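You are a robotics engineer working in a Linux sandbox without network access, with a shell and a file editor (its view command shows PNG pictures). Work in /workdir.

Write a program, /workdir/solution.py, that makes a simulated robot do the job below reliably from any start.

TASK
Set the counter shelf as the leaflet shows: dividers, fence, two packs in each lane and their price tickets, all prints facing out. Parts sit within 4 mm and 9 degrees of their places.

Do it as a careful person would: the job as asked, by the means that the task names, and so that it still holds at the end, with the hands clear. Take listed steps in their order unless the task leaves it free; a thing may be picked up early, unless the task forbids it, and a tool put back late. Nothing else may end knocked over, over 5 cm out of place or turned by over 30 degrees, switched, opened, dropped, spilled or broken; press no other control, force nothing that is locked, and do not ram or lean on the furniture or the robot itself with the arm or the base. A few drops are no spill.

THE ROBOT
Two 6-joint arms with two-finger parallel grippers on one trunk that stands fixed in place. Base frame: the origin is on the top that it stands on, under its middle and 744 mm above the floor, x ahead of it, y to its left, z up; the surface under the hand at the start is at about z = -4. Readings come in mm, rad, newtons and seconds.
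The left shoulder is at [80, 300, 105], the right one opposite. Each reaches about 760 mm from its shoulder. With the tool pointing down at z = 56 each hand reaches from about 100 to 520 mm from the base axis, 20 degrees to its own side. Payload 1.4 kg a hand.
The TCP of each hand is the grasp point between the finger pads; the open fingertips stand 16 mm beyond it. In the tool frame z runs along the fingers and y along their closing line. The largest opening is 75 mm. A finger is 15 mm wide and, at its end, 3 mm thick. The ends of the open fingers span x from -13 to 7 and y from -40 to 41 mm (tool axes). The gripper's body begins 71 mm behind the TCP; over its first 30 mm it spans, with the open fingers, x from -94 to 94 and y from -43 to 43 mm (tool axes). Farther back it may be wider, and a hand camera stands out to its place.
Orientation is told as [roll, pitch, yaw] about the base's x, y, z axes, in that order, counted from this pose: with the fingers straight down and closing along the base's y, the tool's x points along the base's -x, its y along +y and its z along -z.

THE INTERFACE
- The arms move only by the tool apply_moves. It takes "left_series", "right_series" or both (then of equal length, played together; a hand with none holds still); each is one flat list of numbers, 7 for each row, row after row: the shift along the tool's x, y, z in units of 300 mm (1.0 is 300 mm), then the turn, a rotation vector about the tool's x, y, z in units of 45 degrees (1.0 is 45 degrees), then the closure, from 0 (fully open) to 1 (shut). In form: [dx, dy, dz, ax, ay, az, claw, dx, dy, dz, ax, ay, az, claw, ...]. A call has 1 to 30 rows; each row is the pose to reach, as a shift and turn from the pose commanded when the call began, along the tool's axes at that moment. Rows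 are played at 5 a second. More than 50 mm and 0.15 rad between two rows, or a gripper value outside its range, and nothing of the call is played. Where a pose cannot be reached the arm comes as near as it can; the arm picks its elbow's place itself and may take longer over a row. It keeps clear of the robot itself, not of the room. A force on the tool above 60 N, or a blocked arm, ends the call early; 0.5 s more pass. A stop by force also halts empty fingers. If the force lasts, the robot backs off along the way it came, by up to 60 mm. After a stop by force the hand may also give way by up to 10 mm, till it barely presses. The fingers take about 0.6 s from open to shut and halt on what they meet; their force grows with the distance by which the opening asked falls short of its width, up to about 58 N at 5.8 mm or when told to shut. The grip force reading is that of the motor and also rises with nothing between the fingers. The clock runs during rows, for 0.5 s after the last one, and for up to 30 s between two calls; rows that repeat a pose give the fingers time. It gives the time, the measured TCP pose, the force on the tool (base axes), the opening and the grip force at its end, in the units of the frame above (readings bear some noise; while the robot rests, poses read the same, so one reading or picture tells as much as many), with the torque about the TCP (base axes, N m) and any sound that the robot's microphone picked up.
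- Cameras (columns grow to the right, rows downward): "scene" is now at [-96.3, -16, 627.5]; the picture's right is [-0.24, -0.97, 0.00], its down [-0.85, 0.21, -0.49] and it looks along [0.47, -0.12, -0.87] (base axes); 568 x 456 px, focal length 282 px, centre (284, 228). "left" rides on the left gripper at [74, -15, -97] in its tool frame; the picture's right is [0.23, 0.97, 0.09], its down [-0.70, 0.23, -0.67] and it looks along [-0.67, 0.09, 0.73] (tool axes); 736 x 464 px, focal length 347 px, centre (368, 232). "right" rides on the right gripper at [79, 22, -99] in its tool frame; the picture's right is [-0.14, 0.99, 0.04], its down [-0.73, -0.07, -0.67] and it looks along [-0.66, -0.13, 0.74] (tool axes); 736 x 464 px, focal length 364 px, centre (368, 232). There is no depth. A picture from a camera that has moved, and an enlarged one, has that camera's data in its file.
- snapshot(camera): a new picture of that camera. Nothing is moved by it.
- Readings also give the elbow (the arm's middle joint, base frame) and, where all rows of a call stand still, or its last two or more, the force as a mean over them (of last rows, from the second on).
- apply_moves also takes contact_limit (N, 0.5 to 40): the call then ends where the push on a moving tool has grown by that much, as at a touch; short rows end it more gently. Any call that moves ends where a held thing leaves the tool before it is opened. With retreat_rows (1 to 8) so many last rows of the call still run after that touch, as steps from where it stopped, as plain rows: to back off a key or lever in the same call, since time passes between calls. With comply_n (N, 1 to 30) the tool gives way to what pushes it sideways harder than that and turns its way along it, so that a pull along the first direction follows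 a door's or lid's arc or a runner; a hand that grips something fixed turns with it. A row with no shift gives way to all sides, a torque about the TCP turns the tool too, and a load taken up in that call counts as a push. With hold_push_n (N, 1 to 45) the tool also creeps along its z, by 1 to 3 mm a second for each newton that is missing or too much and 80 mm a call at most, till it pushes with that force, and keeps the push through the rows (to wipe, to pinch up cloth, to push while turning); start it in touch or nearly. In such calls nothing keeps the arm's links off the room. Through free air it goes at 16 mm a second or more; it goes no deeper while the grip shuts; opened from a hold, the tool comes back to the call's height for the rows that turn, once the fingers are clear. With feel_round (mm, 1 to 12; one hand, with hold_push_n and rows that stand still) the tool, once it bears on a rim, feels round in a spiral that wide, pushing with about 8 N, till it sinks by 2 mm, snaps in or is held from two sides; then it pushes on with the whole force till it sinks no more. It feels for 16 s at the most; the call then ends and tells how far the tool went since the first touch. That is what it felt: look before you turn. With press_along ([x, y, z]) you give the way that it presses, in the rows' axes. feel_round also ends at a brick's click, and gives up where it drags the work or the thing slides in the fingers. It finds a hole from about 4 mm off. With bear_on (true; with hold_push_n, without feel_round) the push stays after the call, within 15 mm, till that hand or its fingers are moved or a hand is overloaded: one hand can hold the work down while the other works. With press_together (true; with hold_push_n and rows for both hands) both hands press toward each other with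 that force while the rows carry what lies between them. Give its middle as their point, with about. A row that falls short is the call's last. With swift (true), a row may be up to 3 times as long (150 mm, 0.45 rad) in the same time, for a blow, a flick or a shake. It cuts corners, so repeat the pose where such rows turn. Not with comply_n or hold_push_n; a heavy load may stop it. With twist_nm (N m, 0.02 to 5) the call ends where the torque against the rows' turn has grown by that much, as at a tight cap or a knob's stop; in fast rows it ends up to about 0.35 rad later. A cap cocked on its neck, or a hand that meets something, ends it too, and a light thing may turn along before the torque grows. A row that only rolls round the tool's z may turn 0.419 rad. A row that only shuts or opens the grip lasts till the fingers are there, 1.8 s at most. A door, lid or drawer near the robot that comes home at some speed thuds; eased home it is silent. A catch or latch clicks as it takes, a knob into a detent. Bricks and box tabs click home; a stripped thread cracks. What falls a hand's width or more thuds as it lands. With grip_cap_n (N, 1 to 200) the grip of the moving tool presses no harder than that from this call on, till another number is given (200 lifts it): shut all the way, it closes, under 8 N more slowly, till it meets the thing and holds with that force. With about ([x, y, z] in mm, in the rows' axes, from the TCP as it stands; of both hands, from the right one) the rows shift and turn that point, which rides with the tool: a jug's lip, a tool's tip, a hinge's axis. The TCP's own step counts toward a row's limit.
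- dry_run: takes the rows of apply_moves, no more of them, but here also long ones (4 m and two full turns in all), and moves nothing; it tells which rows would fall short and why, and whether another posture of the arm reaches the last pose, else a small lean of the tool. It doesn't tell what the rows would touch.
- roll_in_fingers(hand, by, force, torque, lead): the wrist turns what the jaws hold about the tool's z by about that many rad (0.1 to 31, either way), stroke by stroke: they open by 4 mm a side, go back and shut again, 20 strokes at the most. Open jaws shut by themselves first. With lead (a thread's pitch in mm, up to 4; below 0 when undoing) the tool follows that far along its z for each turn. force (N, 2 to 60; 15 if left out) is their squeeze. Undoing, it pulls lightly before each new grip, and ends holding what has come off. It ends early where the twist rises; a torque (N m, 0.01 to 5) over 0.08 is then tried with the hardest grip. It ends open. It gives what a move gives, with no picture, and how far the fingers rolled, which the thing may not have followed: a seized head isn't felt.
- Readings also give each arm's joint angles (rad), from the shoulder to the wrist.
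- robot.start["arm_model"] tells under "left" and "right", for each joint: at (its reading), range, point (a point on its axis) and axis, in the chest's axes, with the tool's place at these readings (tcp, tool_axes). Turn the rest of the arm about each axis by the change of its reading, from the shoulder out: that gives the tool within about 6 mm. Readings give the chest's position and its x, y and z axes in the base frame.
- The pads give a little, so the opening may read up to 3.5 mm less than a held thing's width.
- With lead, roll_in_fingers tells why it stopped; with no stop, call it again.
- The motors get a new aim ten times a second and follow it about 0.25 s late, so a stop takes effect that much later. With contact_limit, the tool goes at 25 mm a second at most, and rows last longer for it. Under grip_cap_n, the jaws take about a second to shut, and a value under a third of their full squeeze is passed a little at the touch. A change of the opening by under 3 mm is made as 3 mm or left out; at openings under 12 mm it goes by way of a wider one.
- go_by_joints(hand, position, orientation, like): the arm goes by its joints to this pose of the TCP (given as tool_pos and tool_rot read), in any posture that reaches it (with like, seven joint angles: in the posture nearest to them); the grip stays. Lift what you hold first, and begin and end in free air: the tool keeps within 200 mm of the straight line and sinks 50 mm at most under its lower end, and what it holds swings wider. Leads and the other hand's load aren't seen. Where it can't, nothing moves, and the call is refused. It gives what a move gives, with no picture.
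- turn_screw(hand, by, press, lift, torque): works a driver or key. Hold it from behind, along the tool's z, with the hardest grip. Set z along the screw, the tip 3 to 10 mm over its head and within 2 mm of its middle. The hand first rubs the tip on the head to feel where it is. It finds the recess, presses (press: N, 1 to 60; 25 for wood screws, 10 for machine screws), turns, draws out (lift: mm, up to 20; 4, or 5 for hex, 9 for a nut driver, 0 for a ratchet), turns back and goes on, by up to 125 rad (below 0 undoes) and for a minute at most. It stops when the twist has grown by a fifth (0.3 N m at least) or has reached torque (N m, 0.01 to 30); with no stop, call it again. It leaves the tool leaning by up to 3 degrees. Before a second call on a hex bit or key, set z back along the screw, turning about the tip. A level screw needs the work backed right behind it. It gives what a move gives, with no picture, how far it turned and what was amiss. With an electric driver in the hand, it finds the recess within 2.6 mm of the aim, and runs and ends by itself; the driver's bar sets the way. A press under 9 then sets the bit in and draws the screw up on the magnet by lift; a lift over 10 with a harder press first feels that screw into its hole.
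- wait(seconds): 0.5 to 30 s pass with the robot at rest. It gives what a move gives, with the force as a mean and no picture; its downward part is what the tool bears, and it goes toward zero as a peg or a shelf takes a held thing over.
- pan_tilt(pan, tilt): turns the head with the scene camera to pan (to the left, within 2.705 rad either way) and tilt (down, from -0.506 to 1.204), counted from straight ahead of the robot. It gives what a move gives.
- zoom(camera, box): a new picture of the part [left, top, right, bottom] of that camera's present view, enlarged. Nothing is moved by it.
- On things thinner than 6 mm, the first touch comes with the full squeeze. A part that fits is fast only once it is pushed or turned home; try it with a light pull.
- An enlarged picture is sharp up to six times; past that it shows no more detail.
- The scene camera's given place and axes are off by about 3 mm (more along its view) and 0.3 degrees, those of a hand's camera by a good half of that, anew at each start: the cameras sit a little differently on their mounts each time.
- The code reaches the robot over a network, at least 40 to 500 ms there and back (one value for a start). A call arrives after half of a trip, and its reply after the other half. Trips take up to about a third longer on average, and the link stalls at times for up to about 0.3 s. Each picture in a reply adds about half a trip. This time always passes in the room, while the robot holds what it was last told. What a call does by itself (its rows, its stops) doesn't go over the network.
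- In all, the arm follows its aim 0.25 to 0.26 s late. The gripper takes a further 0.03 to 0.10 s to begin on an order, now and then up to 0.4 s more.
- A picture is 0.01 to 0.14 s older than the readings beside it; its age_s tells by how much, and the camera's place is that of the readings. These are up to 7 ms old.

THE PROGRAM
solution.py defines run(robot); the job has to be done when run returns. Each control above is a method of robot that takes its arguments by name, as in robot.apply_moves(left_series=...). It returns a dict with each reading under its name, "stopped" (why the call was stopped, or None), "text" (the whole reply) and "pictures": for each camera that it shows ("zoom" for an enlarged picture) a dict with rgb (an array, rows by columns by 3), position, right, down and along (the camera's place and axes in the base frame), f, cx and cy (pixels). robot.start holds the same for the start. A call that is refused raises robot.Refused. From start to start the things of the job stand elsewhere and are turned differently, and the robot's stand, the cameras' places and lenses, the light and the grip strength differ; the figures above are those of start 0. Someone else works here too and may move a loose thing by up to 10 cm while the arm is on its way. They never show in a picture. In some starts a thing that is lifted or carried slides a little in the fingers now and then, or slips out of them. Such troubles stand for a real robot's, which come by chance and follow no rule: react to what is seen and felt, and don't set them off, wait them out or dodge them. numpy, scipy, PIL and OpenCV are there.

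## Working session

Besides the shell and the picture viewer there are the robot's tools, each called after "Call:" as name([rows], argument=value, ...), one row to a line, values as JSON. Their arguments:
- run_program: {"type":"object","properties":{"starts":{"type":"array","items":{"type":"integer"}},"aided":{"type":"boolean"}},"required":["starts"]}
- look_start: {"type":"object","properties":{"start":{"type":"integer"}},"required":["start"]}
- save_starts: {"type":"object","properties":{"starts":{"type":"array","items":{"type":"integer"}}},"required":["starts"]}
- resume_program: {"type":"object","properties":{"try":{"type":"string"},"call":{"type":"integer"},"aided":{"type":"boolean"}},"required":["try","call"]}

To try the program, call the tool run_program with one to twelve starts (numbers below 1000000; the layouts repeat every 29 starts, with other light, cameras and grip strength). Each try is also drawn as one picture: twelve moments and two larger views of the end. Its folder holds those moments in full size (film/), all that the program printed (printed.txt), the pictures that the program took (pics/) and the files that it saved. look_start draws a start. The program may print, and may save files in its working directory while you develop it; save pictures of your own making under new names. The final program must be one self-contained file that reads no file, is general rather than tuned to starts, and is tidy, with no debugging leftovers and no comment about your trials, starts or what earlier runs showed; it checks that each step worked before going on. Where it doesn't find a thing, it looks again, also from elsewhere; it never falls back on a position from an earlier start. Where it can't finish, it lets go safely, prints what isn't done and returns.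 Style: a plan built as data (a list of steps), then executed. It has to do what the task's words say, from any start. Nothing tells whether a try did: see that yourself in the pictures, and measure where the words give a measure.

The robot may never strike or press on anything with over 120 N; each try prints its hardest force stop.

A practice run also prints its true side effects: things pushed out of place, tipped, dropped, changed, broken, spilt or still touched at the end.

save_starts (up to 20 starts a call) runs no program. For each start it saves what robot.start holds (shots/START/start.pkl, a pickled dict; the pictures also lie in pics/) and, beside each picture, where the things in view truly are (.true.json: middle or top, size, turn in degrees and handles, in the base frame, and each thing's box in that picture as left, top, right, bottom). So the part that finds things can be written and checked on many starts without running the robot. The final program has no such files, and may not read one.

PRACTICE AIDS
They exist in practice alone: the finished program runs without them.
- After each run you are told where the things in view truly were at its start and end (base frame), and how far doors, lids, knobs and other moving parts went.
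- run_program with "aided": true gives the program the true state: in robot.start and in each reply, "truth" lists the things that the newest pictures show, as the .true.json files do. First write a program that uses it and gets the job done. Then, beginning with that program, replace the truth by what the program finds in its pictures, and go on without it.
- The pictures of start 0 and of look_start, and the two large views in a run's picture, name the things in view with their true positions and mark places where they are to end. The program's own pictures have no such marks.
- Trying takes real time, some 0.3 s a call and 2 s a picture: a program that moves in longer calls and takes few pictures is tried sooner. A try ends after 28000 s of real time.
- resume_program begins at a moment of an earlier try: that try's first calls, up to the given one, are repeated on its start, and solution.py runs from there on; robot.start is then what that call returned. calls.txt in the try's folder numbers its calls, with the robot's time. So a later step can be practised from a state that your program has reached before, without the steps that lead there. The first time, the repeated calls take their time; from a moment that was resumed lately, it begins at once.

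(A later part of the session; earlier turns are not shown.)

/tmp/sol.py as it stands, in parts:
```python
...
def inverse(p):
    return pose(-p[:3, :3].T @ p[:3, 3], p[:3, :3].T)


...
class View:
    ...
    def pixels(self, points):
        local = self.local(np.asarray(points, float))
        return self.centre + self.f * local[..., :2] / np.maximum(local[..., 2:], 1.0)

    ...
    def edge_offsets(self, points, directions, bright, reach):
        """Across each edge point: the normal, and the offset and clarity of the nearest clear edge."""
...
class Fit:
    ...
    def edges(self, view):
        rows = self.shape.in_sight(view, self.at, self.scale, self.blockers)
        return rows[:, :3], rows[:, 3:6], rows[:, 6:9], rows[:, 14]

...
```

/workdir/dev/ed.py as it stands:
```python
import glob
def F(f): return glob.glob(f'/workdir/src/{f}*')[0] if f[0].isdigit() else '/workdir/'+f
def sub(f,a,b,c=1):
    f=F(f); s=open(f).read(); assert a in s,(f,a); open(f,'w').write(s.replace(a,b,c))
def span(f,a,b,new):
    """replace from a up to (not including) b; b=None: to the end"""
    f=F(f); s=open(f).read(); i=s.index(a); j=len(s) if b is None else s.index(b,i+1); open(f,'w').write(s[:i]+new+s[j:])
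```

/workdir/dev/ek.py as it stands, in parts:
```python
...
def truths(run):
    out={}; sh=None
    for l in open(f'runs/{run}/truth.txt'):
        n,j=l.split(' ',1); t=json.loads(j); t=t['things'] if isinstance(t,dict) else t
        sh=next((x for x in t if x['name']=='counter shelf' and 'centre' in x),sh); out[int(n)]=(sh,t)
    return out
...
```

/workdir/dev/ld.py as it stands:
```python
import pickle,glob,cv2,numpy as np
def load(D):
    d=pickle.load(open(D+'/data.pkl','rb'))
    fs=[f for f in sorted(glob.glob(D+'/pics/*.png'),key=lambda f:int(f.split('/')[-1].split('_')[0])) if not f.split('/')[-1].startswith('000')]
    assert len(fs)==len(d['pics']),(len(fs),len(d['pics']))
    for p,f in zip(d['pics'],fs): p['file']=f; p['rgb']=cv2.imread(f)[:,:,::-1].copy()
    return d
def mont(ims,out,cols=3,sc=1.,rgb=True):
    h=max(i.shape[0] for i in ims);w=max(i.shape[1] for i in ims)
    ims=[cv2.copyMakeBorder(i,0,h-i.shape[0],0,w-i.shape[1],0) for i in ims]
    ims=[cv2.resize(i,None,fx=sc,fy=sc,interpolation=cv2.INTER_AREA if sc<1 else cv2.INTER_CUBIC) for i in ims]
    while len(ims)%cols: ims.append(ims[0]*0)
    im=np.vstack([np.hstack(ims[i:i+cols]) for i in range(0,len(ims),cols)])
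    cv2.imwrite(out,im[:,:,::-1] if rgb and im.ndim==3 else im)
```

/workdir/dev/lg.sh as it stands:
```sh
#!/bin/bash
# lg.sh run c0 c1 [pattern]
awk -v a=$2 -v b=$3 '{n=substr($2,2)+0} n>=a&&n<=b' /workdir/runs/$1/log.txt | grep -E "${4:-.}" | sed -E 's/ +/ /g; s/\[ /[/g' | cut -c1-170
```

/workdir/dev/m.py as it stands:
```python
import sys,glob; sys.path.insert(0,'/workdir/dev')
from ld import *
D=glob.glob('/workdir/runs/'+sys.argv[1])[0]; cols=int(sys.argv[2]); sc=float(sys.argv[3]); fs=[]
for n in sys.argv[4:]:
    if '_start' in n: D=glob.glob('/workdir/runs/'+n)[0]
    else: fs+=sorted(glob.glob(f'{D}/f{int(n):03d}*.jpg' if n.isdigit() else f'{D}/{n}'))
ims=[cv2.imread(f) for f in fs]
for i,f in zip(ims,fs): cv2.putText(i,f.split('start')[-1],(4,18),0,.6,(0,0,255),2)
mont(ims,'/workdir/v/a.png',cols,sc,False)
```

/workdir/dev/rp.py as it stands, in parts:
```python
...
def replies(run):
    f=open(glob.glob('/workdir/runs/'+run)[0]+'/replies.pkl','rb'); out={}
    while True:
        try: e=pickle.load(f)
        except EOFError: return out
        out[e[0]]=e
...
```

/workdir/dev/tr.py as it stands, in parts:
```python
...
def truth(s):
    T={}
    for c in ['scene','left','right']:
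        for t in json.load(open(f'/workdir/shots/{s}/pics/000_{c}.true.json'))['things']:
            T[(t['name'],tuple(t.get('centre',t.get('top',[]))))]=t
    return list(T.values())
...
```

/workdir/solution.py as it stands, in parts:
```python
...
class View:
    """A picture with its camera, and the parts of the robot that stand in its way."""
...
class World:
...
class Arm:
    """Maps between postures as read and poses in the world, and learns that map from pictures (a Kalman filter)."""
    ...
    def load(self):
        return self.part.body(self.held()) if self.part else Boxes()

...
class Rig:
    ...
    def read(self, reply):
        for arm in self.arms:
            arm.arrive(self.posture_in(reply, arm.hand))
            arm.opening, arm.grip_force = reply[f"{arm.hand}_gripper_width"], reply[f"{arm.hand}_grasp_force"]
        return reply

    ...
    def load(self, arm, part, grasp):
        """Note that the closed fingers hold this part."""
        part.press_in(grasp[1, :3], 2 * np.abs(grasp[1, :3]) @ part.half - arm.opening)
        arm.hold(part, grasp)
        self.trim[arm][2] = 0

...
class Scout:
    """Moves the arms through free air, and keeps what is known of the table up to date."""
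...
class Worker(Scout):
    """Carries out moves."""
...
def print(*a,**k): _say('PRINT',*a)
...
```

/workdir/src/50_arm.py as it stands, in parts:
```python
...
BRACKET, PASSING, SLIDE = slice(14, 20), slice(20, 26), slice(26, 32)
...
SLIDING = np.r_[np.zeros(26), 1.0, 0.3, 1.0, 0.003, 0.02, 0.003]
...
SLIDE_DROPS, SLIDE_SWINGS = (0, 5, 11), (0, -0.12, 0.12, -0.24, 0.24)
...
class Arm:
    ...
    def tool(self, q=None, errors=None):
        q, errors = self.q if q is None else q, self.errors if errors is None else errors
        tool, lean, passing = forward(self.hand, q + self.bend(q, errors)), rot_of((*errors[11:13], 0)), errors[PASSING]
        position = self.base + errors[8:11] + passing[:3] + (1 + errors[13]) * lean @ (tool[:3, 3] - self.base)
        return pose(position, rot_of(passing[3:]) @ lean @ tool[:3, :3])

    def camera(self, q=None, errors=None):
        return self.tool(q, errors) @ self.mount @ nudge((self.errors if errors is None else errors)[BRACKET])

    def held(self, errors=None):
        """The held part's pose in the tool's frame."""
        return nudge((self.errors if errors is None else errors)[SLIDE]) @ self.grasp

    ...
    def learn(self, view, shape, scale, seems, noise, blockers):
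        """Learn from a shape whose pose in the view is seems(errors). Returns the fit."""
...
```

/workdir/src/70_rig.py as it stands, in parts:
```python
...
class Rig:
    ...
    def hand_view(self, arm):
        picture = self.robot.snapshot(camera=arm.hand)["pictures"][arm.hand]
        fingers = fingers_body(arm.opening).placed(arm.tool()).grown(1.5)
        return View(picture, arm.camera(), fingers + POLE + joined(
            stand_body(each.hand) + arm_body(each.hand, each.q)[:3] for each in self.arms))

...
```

```bash
cd /workdir && cat > dev/replay.py <<'EOF'
"""replay a recorded run offline; collect the inputs of watch_part / refit of plates"""
import os; os.environ['OMP_NUM_THREADS']=os.environ['OPENBLAS_NUM_THREADS']='1'
import sys,pickle,glob,json,cv2,types,numpy as np,math
cv2.setNumThreads(1)
class End(BaseException): pass
class Refused(Exception): pass
class Replay:
    Refused=Refused
    def __init__(s,run):
        s.dir='/workdir/runs/'+run; s.start=pickle.load(open(s.dir+'/start.pkl','rb')); s.n=0; s.rec={}; s.truth=None
        with open(s.dir+'/replies.pkl','rb') as f:
            while True:
                try: r=pickle.load(f)
                except EOFError: break
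                s.rec[r[0]]=r
        s.files=iter([f for f in sorted(glob.glob(s.dir+'/pics/*.png'),key=lambda f:int(f.split('/')[-1].split('_')[0])) if not f.split('/')[-1].startswith('000')])
        s.truths={int(l.split(' ',1)[0]):l.split(' ',1)[1] for l in open(s.dir+'/truth.txt')} if os.path.exists(s.dir+'/truth.txt') else {}
        s.recent=[]
    def __getattr__(s,name):
        def g(**k):
            s.n+=1
            if s.n>max(s.rec): raise End('end')
            if s.n not in s.rec: raise Refused('refused')
            _,n,args,reply,pics=s.rec[s.n]
            if n!=name or set(args)!=set(k): raise End(f'diverged at {s.n}: {name} vs {n}')
            reply=dict(reply); reply['pictures']={}
            if n in('zoom','snapshot'):
                f=next(s.files)
                for c,p in pics.items(): reply['pictures'][c]={**p,'rgb':cv2.imread(f)[:,:,::-1].copy(),'file':f}
            if s.n in s.truths: s.recent=(s.recent+[json.loads(s.truths[s.n])])[-2:]
            return reply
        return g
def module(path):
    m=types.ModuleType('sol'); sys.modules['sol']=m
    exec(compile(open(path).read().split('# ---- debug layer')[0],path,'exec'),m.__dict__)
    init=m.View.__init__
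    def i2(s,picture,*a,**k): init(s,picture,*a,**k); s.file=picture.get('file')
    m.View.__init__=i2
    m.View.__getstate__=lambda s:{k:v for k,v in vars(s).items() if k not in('rgb','edge_maps')}
    def ss(s,d): s.__dict__.update(d); s.rgb=cv2.imread(s.file)[:,:,::-1].copy()
    m.View.__setstate__=ss
    m.Arm.__getstate__=lambda s:{k:v for k,v in vars(s).items() if k!='is_allowed'}
    m.World.__getstate__=lambda s:{k:v for k,v in vars(s).items() if k not in('bare','taken','racks')}
    return m
def current():
    open('/tmp/cur%d.py'%os.getpid(),'w').write(''.join(open(f).read() for f in sorted(glob.glob('/workdir/src/*.py')))); return module('/tmp/cur%d.py'%os.getpid())
KIND={'shelf divider':'divider','front fence':'fence','tape pack':'red pack','crayon box':'yellow pack','chalk box':'blue pack','glue stick pack':'orange pack'}
if __name__=='__main__':
  for run in sys.argv[1:]:
    R=Replay(run); m=module(R.dir+'/solution.py'); out=[]; W=[]
    wi=m.Worker.__init__
    def w2(s,*a): wi(s,*a); W.append(s)
    m.Worker.__init__=w2
    wp=m.Arm.watch_part
    def wp2(s,*a): out.append(('watch',R.n,str(s.part),R.recent,pickle.dumps((s,a,W[0].world)))); return wp(s,*a)
    m.Arm.watch_part=wp2
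    rf=m.Scout.refit
    def rf2(s,part,*a,**k):
        if part.seat is not None: out.append(('refit '+sys._getframe(1).f_code.co_name,R.n,str(part),R.recent,pickle.dumps((s.world,part,a,k))))
        return rf(s,part,*a,**k)
    m.Scout.refit=rf2; m.print=lambda *a:0
    try: m.run(R); e='done'
    except End as x: e=str(x)
    print(run,e,R.n,len(out),flush=True); os.makedirs('/workdir/dev/rec',exist_ok=True); pickle.dump(out,open(f'/workdir/dev/rec/{run}.pkl','wb'))
EOF
(time python dev/replay.py 043_start62) > /tmp/r1 2>&1 & (time python dev/replay.py 042_start62) > /tmp/r2 2>&1; wait; cat /tmp/r1 /tmp/r2; ls -la dev/rec
```

```text
043_start62 done 1929 246

real	3m33.546s
user	3m28.709s
sys	0m2.268s
042_start62 diverged at 1801: apply_moves vs zoom 1801 263

real	3m43.105s
user	3m38.092s
sys	0m2.421s
total 399304
drwxr-xr-x 2 agent agent      4096 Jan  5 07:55 .
drwxr-xr-x 5 agent agent      4096 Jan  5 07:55 ..
-rw-r--r-- 1 agent agent 211710372 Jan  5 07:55 042_start62.pkl
-rw-r--r-- 1 agent agent 197161689 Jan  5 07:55 043_start62.pkl
```

```bash
cd /workdir && L=$(ls runs | grep -E "^04[23]_" | grep -v start62); (echo "$L" | xargs -P2 -n1 nice python dev/replay.py > /tmp/replay.log 2>&1 &) ; cat > dev/wp.py <<'EOF'
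from replay import *
from ld import mont
m=current(); globals().update({k:v for k,v in vars(m).items() if not k.startswith('__')})
np.set_printoptions(precision=1,suppress=True,linewidth=200)
def overlay(fit,crop=True):
    v=fit.views[0]; s=3; im=cv2.resize(v.rgb,None,fx=s,fy=s,interpolation=cv2.INTER_CUBIC); P,W,B,_=fit.edges(v)
    if len(P):
        _,o,c=v.edge_offsets(P,W,B,2); g=c*np.exp(-(o/1.2)**2)>.4
        for u,ok in zip(v.pixels(P),g): cv2.circle(im,tuple(map(int,((u+.5)*s-.5)*16)),28,(0,255,0) if ok else (255,0,255),-1,cv2.LINE_AA,4)
    return im
def hypotheses(self,hand_view,scene_view,blockers):
    def in_scene(errors): return self.tool(None, errors) @ self.held(errors)
    def in_hand(errors): return hand_view.at @ inverse(self.camera(None, errors)) @ in_scene(errors)
    errors, covariance, out = self.errors, self.covariance, []
    down = -self.tool()[2, :3] * (1, 0, 1)
    for slid, drop, swing in ((False, 0, 0), *itertools.product([True], SLIDE_DROPS, SLIDE_SWINGS)):
        self.errors, self.covariance = errors.copy(), covariance + np.diag((2.5 if slid else 0.3) * SLIDING) ** 2
        self.errors[SLIDE] += (*drop * down, 0, swing, 0)
        fits = [self.learn(view, self.part.shape, self.part.scale, seems, noise, blockers) for view, seems, noise in ((hand_view, in_hand, 0.3), (scene_view, in_scene, 0.6))]
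        shown = sum(fit.support * fit.seen for fit in fits); support = (shown + 10 - 6 * slid) / (sum(fit.seen for fit in fits) + 20)
        rarity = 0.02 * slid + 0.002 * np.linalg.norm((self.errors - errors)[SLIDE] / SLIDING[SLIDE])
        out.append(dict(slid=slid,d=(self.errors-errors)[SLIDE],fits=fits,score=support-rarity,shown=shown,at=in_scene(self.errors)))
    self.errors,self.covariance=errors,covariance
    return out
if __name__=='__main__':
    rec=pickle.load(open(f'/workdir/dev/rec/{sys.argv[1]}.pkl','rb')); ims=[]
    for kind,n,name,truth,blob in rec:
        if kind=='watch' and n in map(int,sys.argv[2:]):
            arm,a,world=pickle.loads(blob); H=hypotheses(arm,*a); print(n,name,'mount',arm.mount[:3,3],'bracket',arm.errors[BRACKET]*[1,1,1,57,57,57],'sd',np.sqrt(np.diag(arm.covariance))[BRACKET][:3],'pass',arm.errors[PASSING][:3])
            best=sorted(H[1:],key=lambda h:-h['score'])[:2]
            for h in [H[0]]+best: print('  ',h['d']*[1,1,1,57,57,57],[(round(f.support*f.seen,1),f.seen) for f in h['fits']],round(h['score'],3))
            for h in (H[0],best[0]):
                v=a[0]; c=v.pixels(H[0]['at'][:3,3])*3; x=int(np.clip(c[0]-250,0,9999)); ims.append(overlay(h['fits'][0])[:900,x:x+500])
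    mont(ims,'/workdir/v/a.png',4,.8)
EOF
cd dev && python wp.py 043_start62 232 235 306 311
```

```text
232 divider mount [ 76.7 -14.2 -95.5] bracket [-1.2 -0.7 -1.4 -0.1  0.   0.1] sd [0.9 1.  1.1] pass [ 2.  -0.2  0.8]
   [-0.1  0.  -0.  -0.  -0.1  0. ] [(13.7, 45), (12.4, 20)] 0.425
   [-1.3 -0.  -0.3 -0.   6.3 -0. ] [(24.2, 59), (15.0, 20)] 0.405
   [-0.8  0.1 -0.4 -0.  -0.5  0. ] [(18.8, 44), (10.9, 17)] 0.394
235 divider mount [ 76.7 -14.2 -95.5] bracket [-1.4 -0.8 -1.4 -0.1  0.   0.1] sd [0.6 0.9 1.1] pass [ 1.7 -0.4  0.5]
   [0. 0. 0. 0. 0. 0.] [(7.4, 32), (0.0, 0.0)] 0.334
   [ 0.   0.1 -0.2  0.   6.9  0. ] [(21.7, 32), (0.0, 0.0)] 0.463
   [-0.2  0.  -0.1 -0.  13.5 -0. ] [(23.3, 50), (0.2, 18)] 0.269
306 divider mount [ 76.7 -14.2 -95.5] bracket [-1.6 -0.8 -1.9 -0.1  0.   0.1] sd [0.5 0.9 1. ] pass [-0.8  1.1 -0.1]
   [-0.6  0.1  0.7  0.1 -2.4 -0.1] [(29.2, 58), (52.3, 116)] 0.467
   [-0.7 -0.1 -0.2 -0.  -6.7  0.1] [(30.2, 44), (93.7, 115)] 0.683
   [-0.6 -0.1  0.5 -0.1 -6.9  0.1] [(21.7, 45), (93.2, 115)] 0.628
311 divider mount [ 76.7 -14.2 -95.5] bracket [-1.6 -0.8 -1.8 -0.1  0.   0.1] sd [0.5 0.9 1. ] pass [0.7 1.5 0.3]
   [0. 0. 0. 0. 0. 0.] [(12.2, 45), (17.6, 19)] 0.474
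   [ 1.6 -0.3  0.8  0.   1.4 -0. ] [(37.4, 46), (17.7, 19)] 0.67
   [0.  0.1 4.8 0.1 0.3 0.1] [(36.4, 46), (20.0, 21)] 0.663
```

View /workdir/v/a.png

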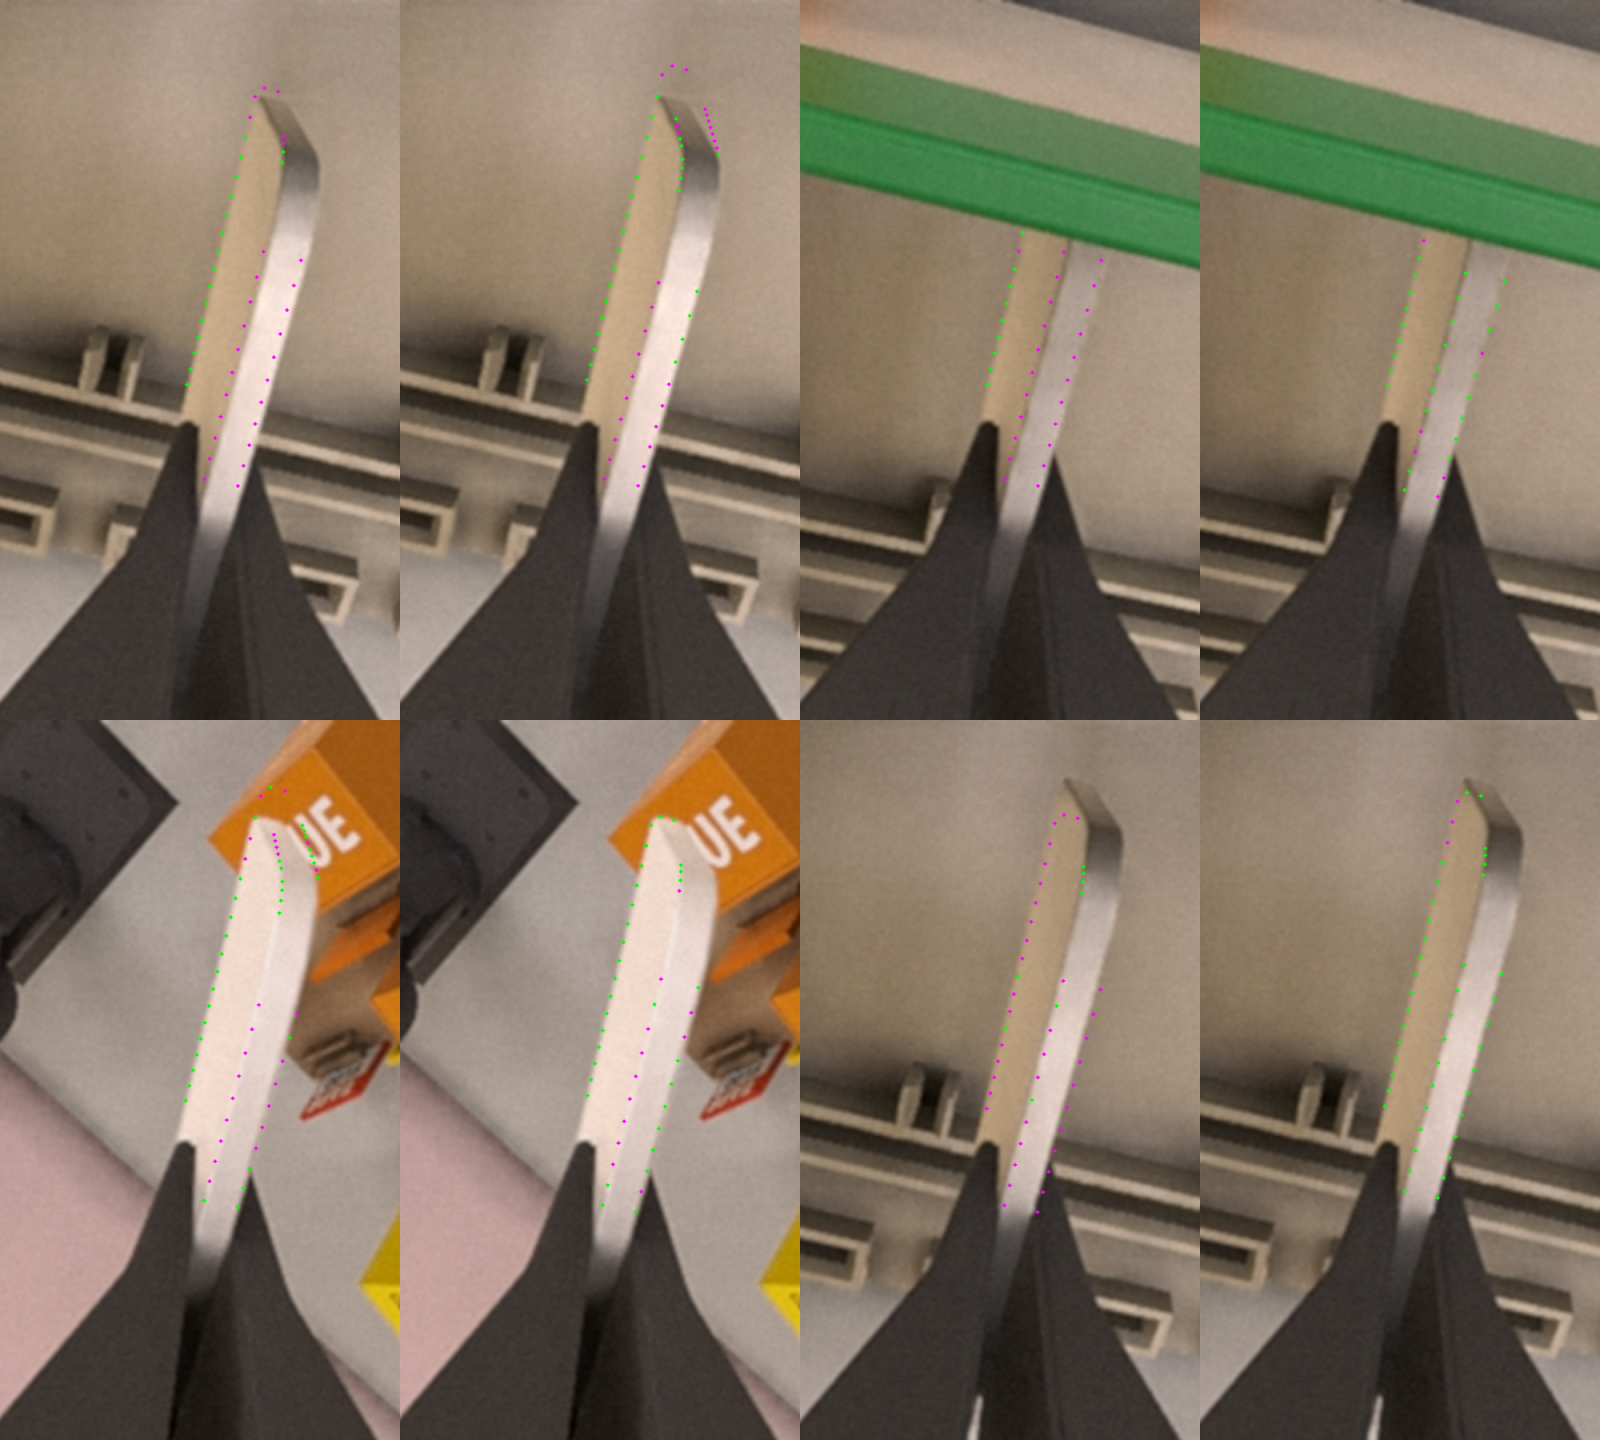

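```bash
cd /workdir && grep -nE "PRINT|STEP" runs/043_start57/log.txt | cut -c1-120 | head -20; dev/lg.sh 043_start57 215 262 'shelf|locate|MOVE|PRINT|hold' | head -40; dev/lg.sh 043_start68 1315 1345 | head -30
```

```text
30:   128 c239 PRINT Setback: the hand's camera doesn't find the shelf.
49:   150 c255 PRINT Setback: the hand's camera doesn't find the shelf.
76:   190 c277 PRINT Setback: the hand's camera doesn't find the shelf.
155:   273 c331 STEP divider None True
193:   345 c462 STEP divider None True
230:   412 c584 STEP divider None True
317:   555 c672 STEP fence None True
406:   728 c840 STEP pack red True
438:   785 c896 PRINT Setback: the hand's camera doesn't find the shelf.
451:   804 c908 PRINT Setback: the hand's camera doesn't find the shelf.
479:   835 c929 PRINT Setback: the hand's camera doesn't find the shelf.
521:   889 c960 STEP pack blue True
567:  1012 c1347 STEP pack orange True
610:  1076 c1384 STEP pack yellow True
707:  1243 c1531 STEP pack red True
789:  1396 c1757 STEP pack blue True
864:  1587 c2215 STEP pack orange True
911:  1653 c2255 STEP pack yellow True
960:  1715 c2291 STEP ticket red True
995:  1764 c2322 STEP ticket yellow True
 79 c218 MOVE divider ('left', 'shelf', 2.6, [227.0, 205.0], [464.0, -139.0], 'z', [0.66, 0.0, -0.75], 'y', [0.0, 1.0, 0.0])
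 99 c221 locate l True s0.68/1036 [-2.5 -2.6 1. 0.3 0.1 0.2]
 103 c223 locate l True s0.65/1073 [-1.1 -0.8 -0.2 0.2 0. 0.1]
 106 c225 locate l True s0.64/1110 [-1.2 0. -0.5 0.4 -0.1 0.1]
 111 c227 locate l True s0.56/796 [-0.6 0.1 0.1 -0.1 0.1 0.3]
 122 c234 locate l True s0.84/273 [2.3 0.6 -2.4 0.1 -0. -0.3]
 122 c236 locate l True s0.87/275 [0.8 -0.1 -0.7 -0.1 0. -0.2]
 122 c236 shelf l True #11 s0.90/153 [0.5 0.1 -0.4 -0. 0. 0. ]
 122 c236 hold divider [0.3 -0. -0.8 0. 0. -0. ] foot [-16.2 13.7 49.7 0.7 -0. 0.5] ERR [-0.8 -0.3 -1.1] t1 F [-8.3, 6.3, -3.1]
 128 c239 locate l True s0.51/230 [-2.8 -2.1 2.2 -0.1 0.1 -0. ]
 128 c239 shelf l False #12 s0.25/155 [-0.3 0. -0.4 -0. 0. -0. ]
 128 c239 hold divider [0.3 -0. -0.7 0. 0. 0. ] foot [-1.3 -0.2 27.3 -0.4 0.3 0.2] ERR [2. 1.3 1.5] t0 F [4.2, -3.6, 0.8]
 128 c239 PRINT Setback: the hand's camera doesn't find the shelf.
 132 c242 locate l True s0.82/848 [0.2 0.6 -1.6 0.1 0.3 0.1]
 132 c243 hold divider [0.2 -0.1 -0.7 0. -0. -0. ] foot [-324.1 -125.7 225.6 -7.7 5.7 46.3] ERR [-1.2 -0.9 -1.4] t9 F [-1.4, -0.3, -1.8]
 137 c246 locate l True s0.79/271 [-0.6 -2.3 1.1 -0.2 -0.3 -0.5]
 137 c248 locate l True s0.83/271 [0. -1.1 0.2 -0.1 -0.1 -0.2]
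 137 c248 shelf l None #13 s0.87/147 [0. -0.1 0. -0. 0. 0. ]
 137 c248 hold divider [0.2 -0. -0.1 0. -0.1 -0. ] foot [-21. 20.2 52.5 1.1 -0.8 0.9] ERR [-0.8 0.3 -0.3] t2 F [-8.0, 6.9, -2.5]
 142 c251 locate l True s0.84/206 [-0.3 -0.4 0.2 -0.2 -0. -0.1]
 142 c251 shelf l None #14 s0.85/136 [-0.2 -0.2 0.1 -0. 0. 0. ]
 142 c251 hold divider [0.1 -0. -0.1 0. -0.3 0. ] foot [-0.3 0.5 37. 0. -0.1 0. ] ERR [-0.6 -0.8 0.2] t0 F [-2.9, 3.7, -2.1]
 150 c255 locate l True s0.50/223 [0.3 1. -0.8 -0.1 0.1 0.1]
 150 c255 shelf l False #15 s0.33/156 [0.4 0.3 -0.1 -0. 0. 0. ]
 150 c255 hold divider [0.2 -0. -0.1 0. -0.3 0. ] foot [-0.7 0.3 25.7 0.4 -0.2 0. ] ERR [0.7 -2.6 -1.1] t1 F [-5.5, 7.0, -1.8]
 150 c255 PRINT Setback: the hand's camera doesn't find the shelf.
 161 c259 locate l None #16 s0.00/0.0 [0. 0. 0. 0. 0. 0.]
 161 c260 hold divider [-0. -0. -0.1 0. -0.4 -0. ] foot [-455.1 69.5 172.9 -7.8 -8.9 68.6] ERR [0.1 0.2 -0.2] t11 F [1.8, -0.9, 0.6]
 1067 c1321 MOVE orange pack ('left', 'relay', 5.5, [147.0, 235.0], [144.0, -16.0], 'z', [0.0, 0.17, -0.98], 'y', [-1.0, 0.0, 0.0])
 1127 c1325 locate l True s0.72/1394 [-1.2 0.5 -1.1 0.2 0.3 -0.2]
 1129 c1326 open 66.7 67.2 0.1
 1129 c1327 locate l True s0.72/1389 [-0.2 0.2 -0.2 0. 0.2 -0. ]
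 1129 c1327 refit orange pack True #148 s0.96/165 [-0.4 -0.3 -0.5 -0. 0. 0.6] front 1.4 False ERR [-0.4 -1.9 0.2] t0
 1133 c1328 glide 5 off [0.4 0.4 -0.2] trim [1.1 0.3 0. ]
 1133 c1329 locate l True s0.72/1229 [0.3 0.2 -0.9 0.1 0.2 0.2]
 1133 c1329 refit orange pack True #149 s0.92/167 [0.1 0.3 -0.2 -0. 0.1 0.2] front 3.4 False ERR [-0.6 -1.6 -0.1] t0
 1135 c1330 glide 8 off [1. 0.2 25.2] trim [1. 0.2 0.1]
 1135 c1330 PRINT Setback: the left arm: it fell short.
 1140 c1331 glide 15 off [1.1 0.3 -2.7] trim [1. 0.2 0.1]
```

```bash
cd /workdir && python dev/m.py 043_start57 2 1 12 15 $(dev/lg.sh 043_start57 896 929 'shelf. . False|shelf . False' | grep -oE '#[0-9]+' | tr -d '#' | head -2) 043_start62 $(dev/lg.sh 043_start62 1090 1860 'shelf . False' | grep -oE '#[0-9]+' | tr -d '#'); dev/lg.sh 043_start57 255 331 'shelf|hold|PRINT' | cut -c1-140
```

```text
 150 c255 shelf l False #15 s0.33/156 [0.4 0.3 -0.1 -0. 0. 0. ]
 150 c255 hold divider [0.2 -0. -0.1 0. -0.3 0. ] foot [-0.7 0.3 25.7 0.4 -0.2 0. ] ERR [0.7 -2.6 -1.1] t1 F [-5.5, 7.0, -1.8]
 150 c255 PRINT Setback: the hand's camera doesn't find the shelf.
 161 c260 hold divider [-0. -0. -0.1 0. -0.4 -0. ] foot [-455.1 69.5 172.9 -7.8 -8.9 68.6] ERR [0.1 0.2 -0.2] t11 F [1.8, -0.9, 0.6]
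 166 c265 shelf l None #17 s0.89/148 [0.5 -0.1 0.2 -0. -0. 0. ]
 166 c265 hold divider [0.1 -0. -0. 0. -0.1 0. ] foot [-18.5 17.7 52.7 0.8 -1.3 -0.1] ERR [-0.5 0.7 -0.1] t2 F [-4.8, 4.8, -2.2]
 172 c268 shelf l None #18 s0.77/132 [-0.3 -0.3 0.1 -0. 0. 0. ]
 172 c268 hold divider [0.2 -0. -0.1 0. -0.1 0. ] foot [0.3 1.2 37.2 0.3 -0.2 0. ] ERR [-0.3 -0.3 0.4] t1 F [-0.9, 0.8, -0.9]
 175 c271 shelf l None #19 s0.83/134 [0.4 0.4 0.1 -0. 0. 0. ]
 175 c271 hold divider [0.2 -0. -0.2 0. -0.1 0. ] foot [0.6 -0.7 36.8 0.3 -0.1 0.1] ERR [-0.4 -1. 0. ] t0 F [4.3, -2.9, 0.5]
 190 c277 shelf l False #20 s0.23/227 [-0.4 -0. -0.9 0. 0. -0. ]
 190 c277 hold divider [0.2 -0. -0.2 0. -0.1 0. ] foot [-0.5 -2.2 0.1 -0.3 0.1 0. ] ERR [1.9 -2.7 -0.7] t0 F [-7.3, 6.8, -2.4]
 190 c277 PRINT Setback: the hand's camera doesn't find the shelf.
 198 c282 hold divider [0.1 -0. -0. 0. -0.1 0. ] foot [-299.4 -147.8 136. -19.1 21. 23. ] ERR [2.1 -0.5 -0.4] t28 F [3.6, -2.1, 2.5]
 202 c287 shelf l None #21 s0.90/150 [-0.2 -0.2 -0.3 -0. 0. 0. ]
 202 c287 hold divider [-0. -0. -0. 0. -0. 0.] foot [-21.9 20. 53.2 1.6 -1.3 1.1] ERR [-0.4 -0.8 -0.6] t2 F [-8.0, 6.2, -3.6]
 208 c290 shelf l None #22 s0.14/126 [0.5 0.5 0.1 0. -0. 0. ]
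 208 c290 hold divider [0.2 -0. 0.2 0. 0. 0. ] foot [1.1 0.2 41. 0.6 -0.5 0.1] ERR [-1.2 -0.5 0.2] t1 F [0.6, 0.9, -0.6]
 212 c293 shelf l None #23 s0.36/149 [-0.2 -0. -0.4 -0. 0. 0. ]
 212 c293 hold divider [0.1 -0. 0.1 0. -0.1 0. ] foot [-0.8 -2.2 29.1 -0.5 0.5 0.1] ERR [-0.2 -1.1 -0.7] t0 F [-7.3, 6.7, -1.7]
 216 c296 shelf l None #24 s0.67/145 [0.7 0.1 0.2 0. -0. 0. ]
 216 c296 hold divider [0.2 -0. -0.1 0. -0.1 0. ] foot [-0.1 -1.9 29.4 -0.6 0.4 -0.1] ERR [-0.5 -0.4 -0.4] t1 F [3.2, -3.1, 0.0]
 220 c299 shelf l None #25 s0.29/143 [0. -0. 0.1 -0. 0. 0. ]
 220 c299 hold divider [0.3 -0. 0. 0. -0.1 0. ] foot [0.3 -0.8 29.8 -0.4 0.3 0.1] ERR [-0.5 -0.2 1. ] t0 F [2.4, -1.2, -0.7]
 224 c302 shelf l None #26 s0.87/142 [0.1 -0.1 0.5 -0. 0. 0. ]
 224 c302 hold divider [0.2 -0. -0.1 0. -0.2 0. ] foot [1.4 2.3 32. 0.5 -0.5 -0.1] ERR [-0.2 -1. 0.2] t1 F [4.0, -2.1, 1.3]
 227 c305 shelf l None #27 s0.48/131 [-0.1 -0.1 -0.1 -0. 0. 0. ]
 227 c305 hold divider [-0. 0. -0.2 0.1 -0.4 0. ] foot [1. 3.1 37.7 1.2 -1.5 0.1] ERR [1.2 -2.1 -0.1] t2 F [4.9, -4.0, 1.5]
 231 c308 shelf l None #28 s0.51/130 [-0.6 -0.2 -0.2 0. 0. -0. ]
 231 c308 hold divider [0.1 0. -0.2 0.1 -0.4 0. ] foot [1.8 1.3 38.2 1.2 -1.4 -0.3] ERR [1. -1.3 0.4] t2 F [5.4, -4.3, 0.8]
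 235 c311 shelf l None #29 s0.58/132 [-0.5 -0.3 -0. -0. 0. -0. ]
 235 c311 hold divider [-0. 0. -0.3 0.1 -0.5 0. ] foot [1.2 -0.2 37.4 1.3 -1.3 -0.2] ERR [0.5 -1.8 0.6] t2 F [7.4, -5.7, 2.6]
 239 c314 shelf l None #30 s0.87/129 [0.4 0.1 -0.2 0. -0. 0. ]
 239 c314 hold divider [-0. 0. -0.3 0.1 -0.5 0. ] foot [2.1 0.8 37.5 0.8 -1.1 -0.4] ERR [0.6 -0.7 -0.3] t1 F [-5.5, 5.6, -1.2]
 243 c317 shelf l None #31 s0.79/125 [-0.5 -0.3 -0.4 -0. 0. -0. ]
 243 c317 hold divider [0. 0. -0.4 0.1 -0.5 0. ] foot [2. 2.5 39.5 1.2 -1.4 -0.4] ERR [1.2 -1.1 -0.3] t2 F [-6.7, 6.2, -2.3]
 247 c320 shelf l None #32 s0.59/144 [0.2 0.3 -0.2 -0. 0. 0. ]
 247 c320 hold divider [-0.1 0. -0.3 0.1 -0.5 0. ] foot [0.9 0.7 32.5 0.9 -1.1 -0.4] ERR [1. -1. 0.7] t1 F [2.6, -3.9, 1.2]
 265 c327 shelf l True #33 s0.56/222 [-0.2 0.2 -0.6 -0. 0. 0. ]
 265 c327 hold divider [-0.2 0. -0.4 0.1 -0.6 0. ] foot [1.8 -0.5 1.2 -0.3 -0.4 -0.4] ERR [0.8 -0.1 0.3] t0 F [-2.1, 1.5, -1.0]
 273 c331 shelf l True #34 s0.79/197 [0.6 -0.1 0.2 0. -0. 0. ]
```

View /workdir/v/a.png

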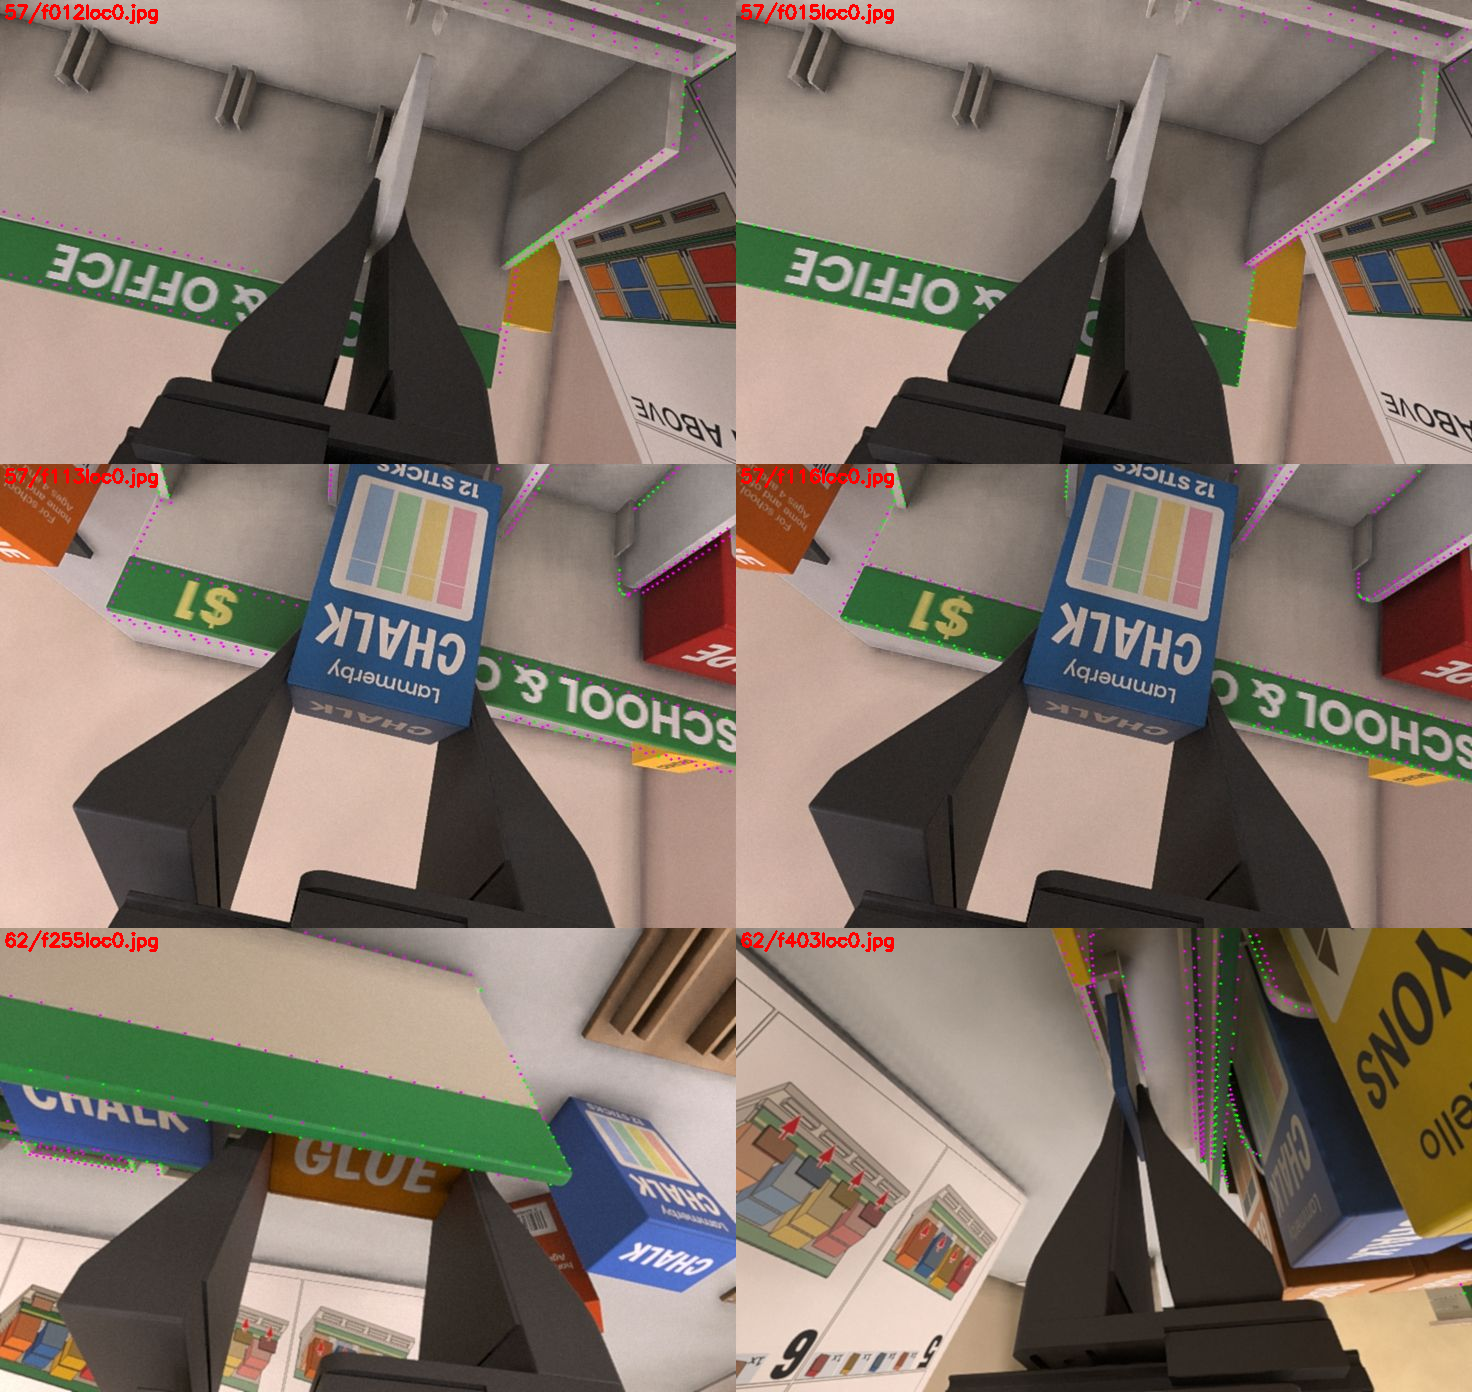

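```bash
cd /workdir && cat /tmp/replay.log; python - <<'EOF'
import sys; sys.path.insert(0,'dev')
from ed import *
sub('dev/replay.py',"    m.Scout.refit=rf2;","""    lo=m.Arm.learn
    def lo2(s,view,shape,scale,seems,noise,blockers):
        if sys._getframe(1).f_code.co_name!='locate': return lo(s,view,shape,scale,seems,noise,blockers)
        blob=pickle.dumps((s,view,shape,noise)); f=lo(s,view,shape,scale,seems,noise,blockers)
        if f.support<.68 and f.seen>60 and s.sightings>4: out.append(('locate',R.n,(f.support,f.seen),None,blob))
        return f
    m.Arm.learn=lo2
    m.Scout.refit=rf2;""")
EOF
grep -hE "^ *[0-9]+ c[0-9]+ +shelf" runs/04[23]_*/log.txt | grep -oE "s0\.[0-9]" | sort | uniq -c; grep -hE "^ *[0-9]+ c[0-9]+ +locate" runs/04[23]_*/log.txt | grep -oE "s0\.[0-9]" | sort | uniq -c;  grep -cE "shelf.*s0\.[0-4]" runs/04[23]_*/log.txt | tr '\n' ' '
```

```text
      1 s0.0
      8 s0.1
     12 s0.2
     11 s0.3
     28 s0.4
    132 s0.5
    477 s0.6
   1001 s0.7
    673 s0.8
     44 s0.9
     54 s0.0
      4 s0.1
     10 s0.2
     19 s0.3
     58 s0.4
    213 s0.5
   1024 s0.6
   2556 s0.7
   1682 s0.8
    157 s0.9
runs/042_start32/log.txt:1 runs/042_start49/log.txt:0 runs/042_start51/log.txt:1 runs/042_start52/log.txt:0 runs/042_start57/log.txt:8 runs/042_start58/log.txt:0 runs/042_start59/log.txt:2 runs/042_start60/log.txt:0 runs/042_start61/log.txt:0 runs/042_start62/log.txt:17 runs/042_start63/log.txt:0 runs/042_start64/log.txt:0 runs/043_start51/log.txt:1 runs/043_start57/log.txt:13 runs/043_start62/log.txt:15 runs/043_start65/log.txt:0 runs/043_start66/log.txt:0 runs/043_start67/log.txt:0 runs/043_start68/log.txt:0 runs/043_start69/log.txt:0 runs/043_start70/log.txt:0 runs/043_start71/log.txt:2 runs/043_start72/log.txt:0 runs/043_start87/log.txt:0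 
```

```bash
sleep 560; cat /tmp/replay.log
```

```text
042_start49 done 1325 122
042_start32 done 1710 129
042_start52 done 1566 235
042_start51 done 2070 409
042_start57 done 2673 310
042_start58 done 1978 171
042_start59 done 2091 195
```

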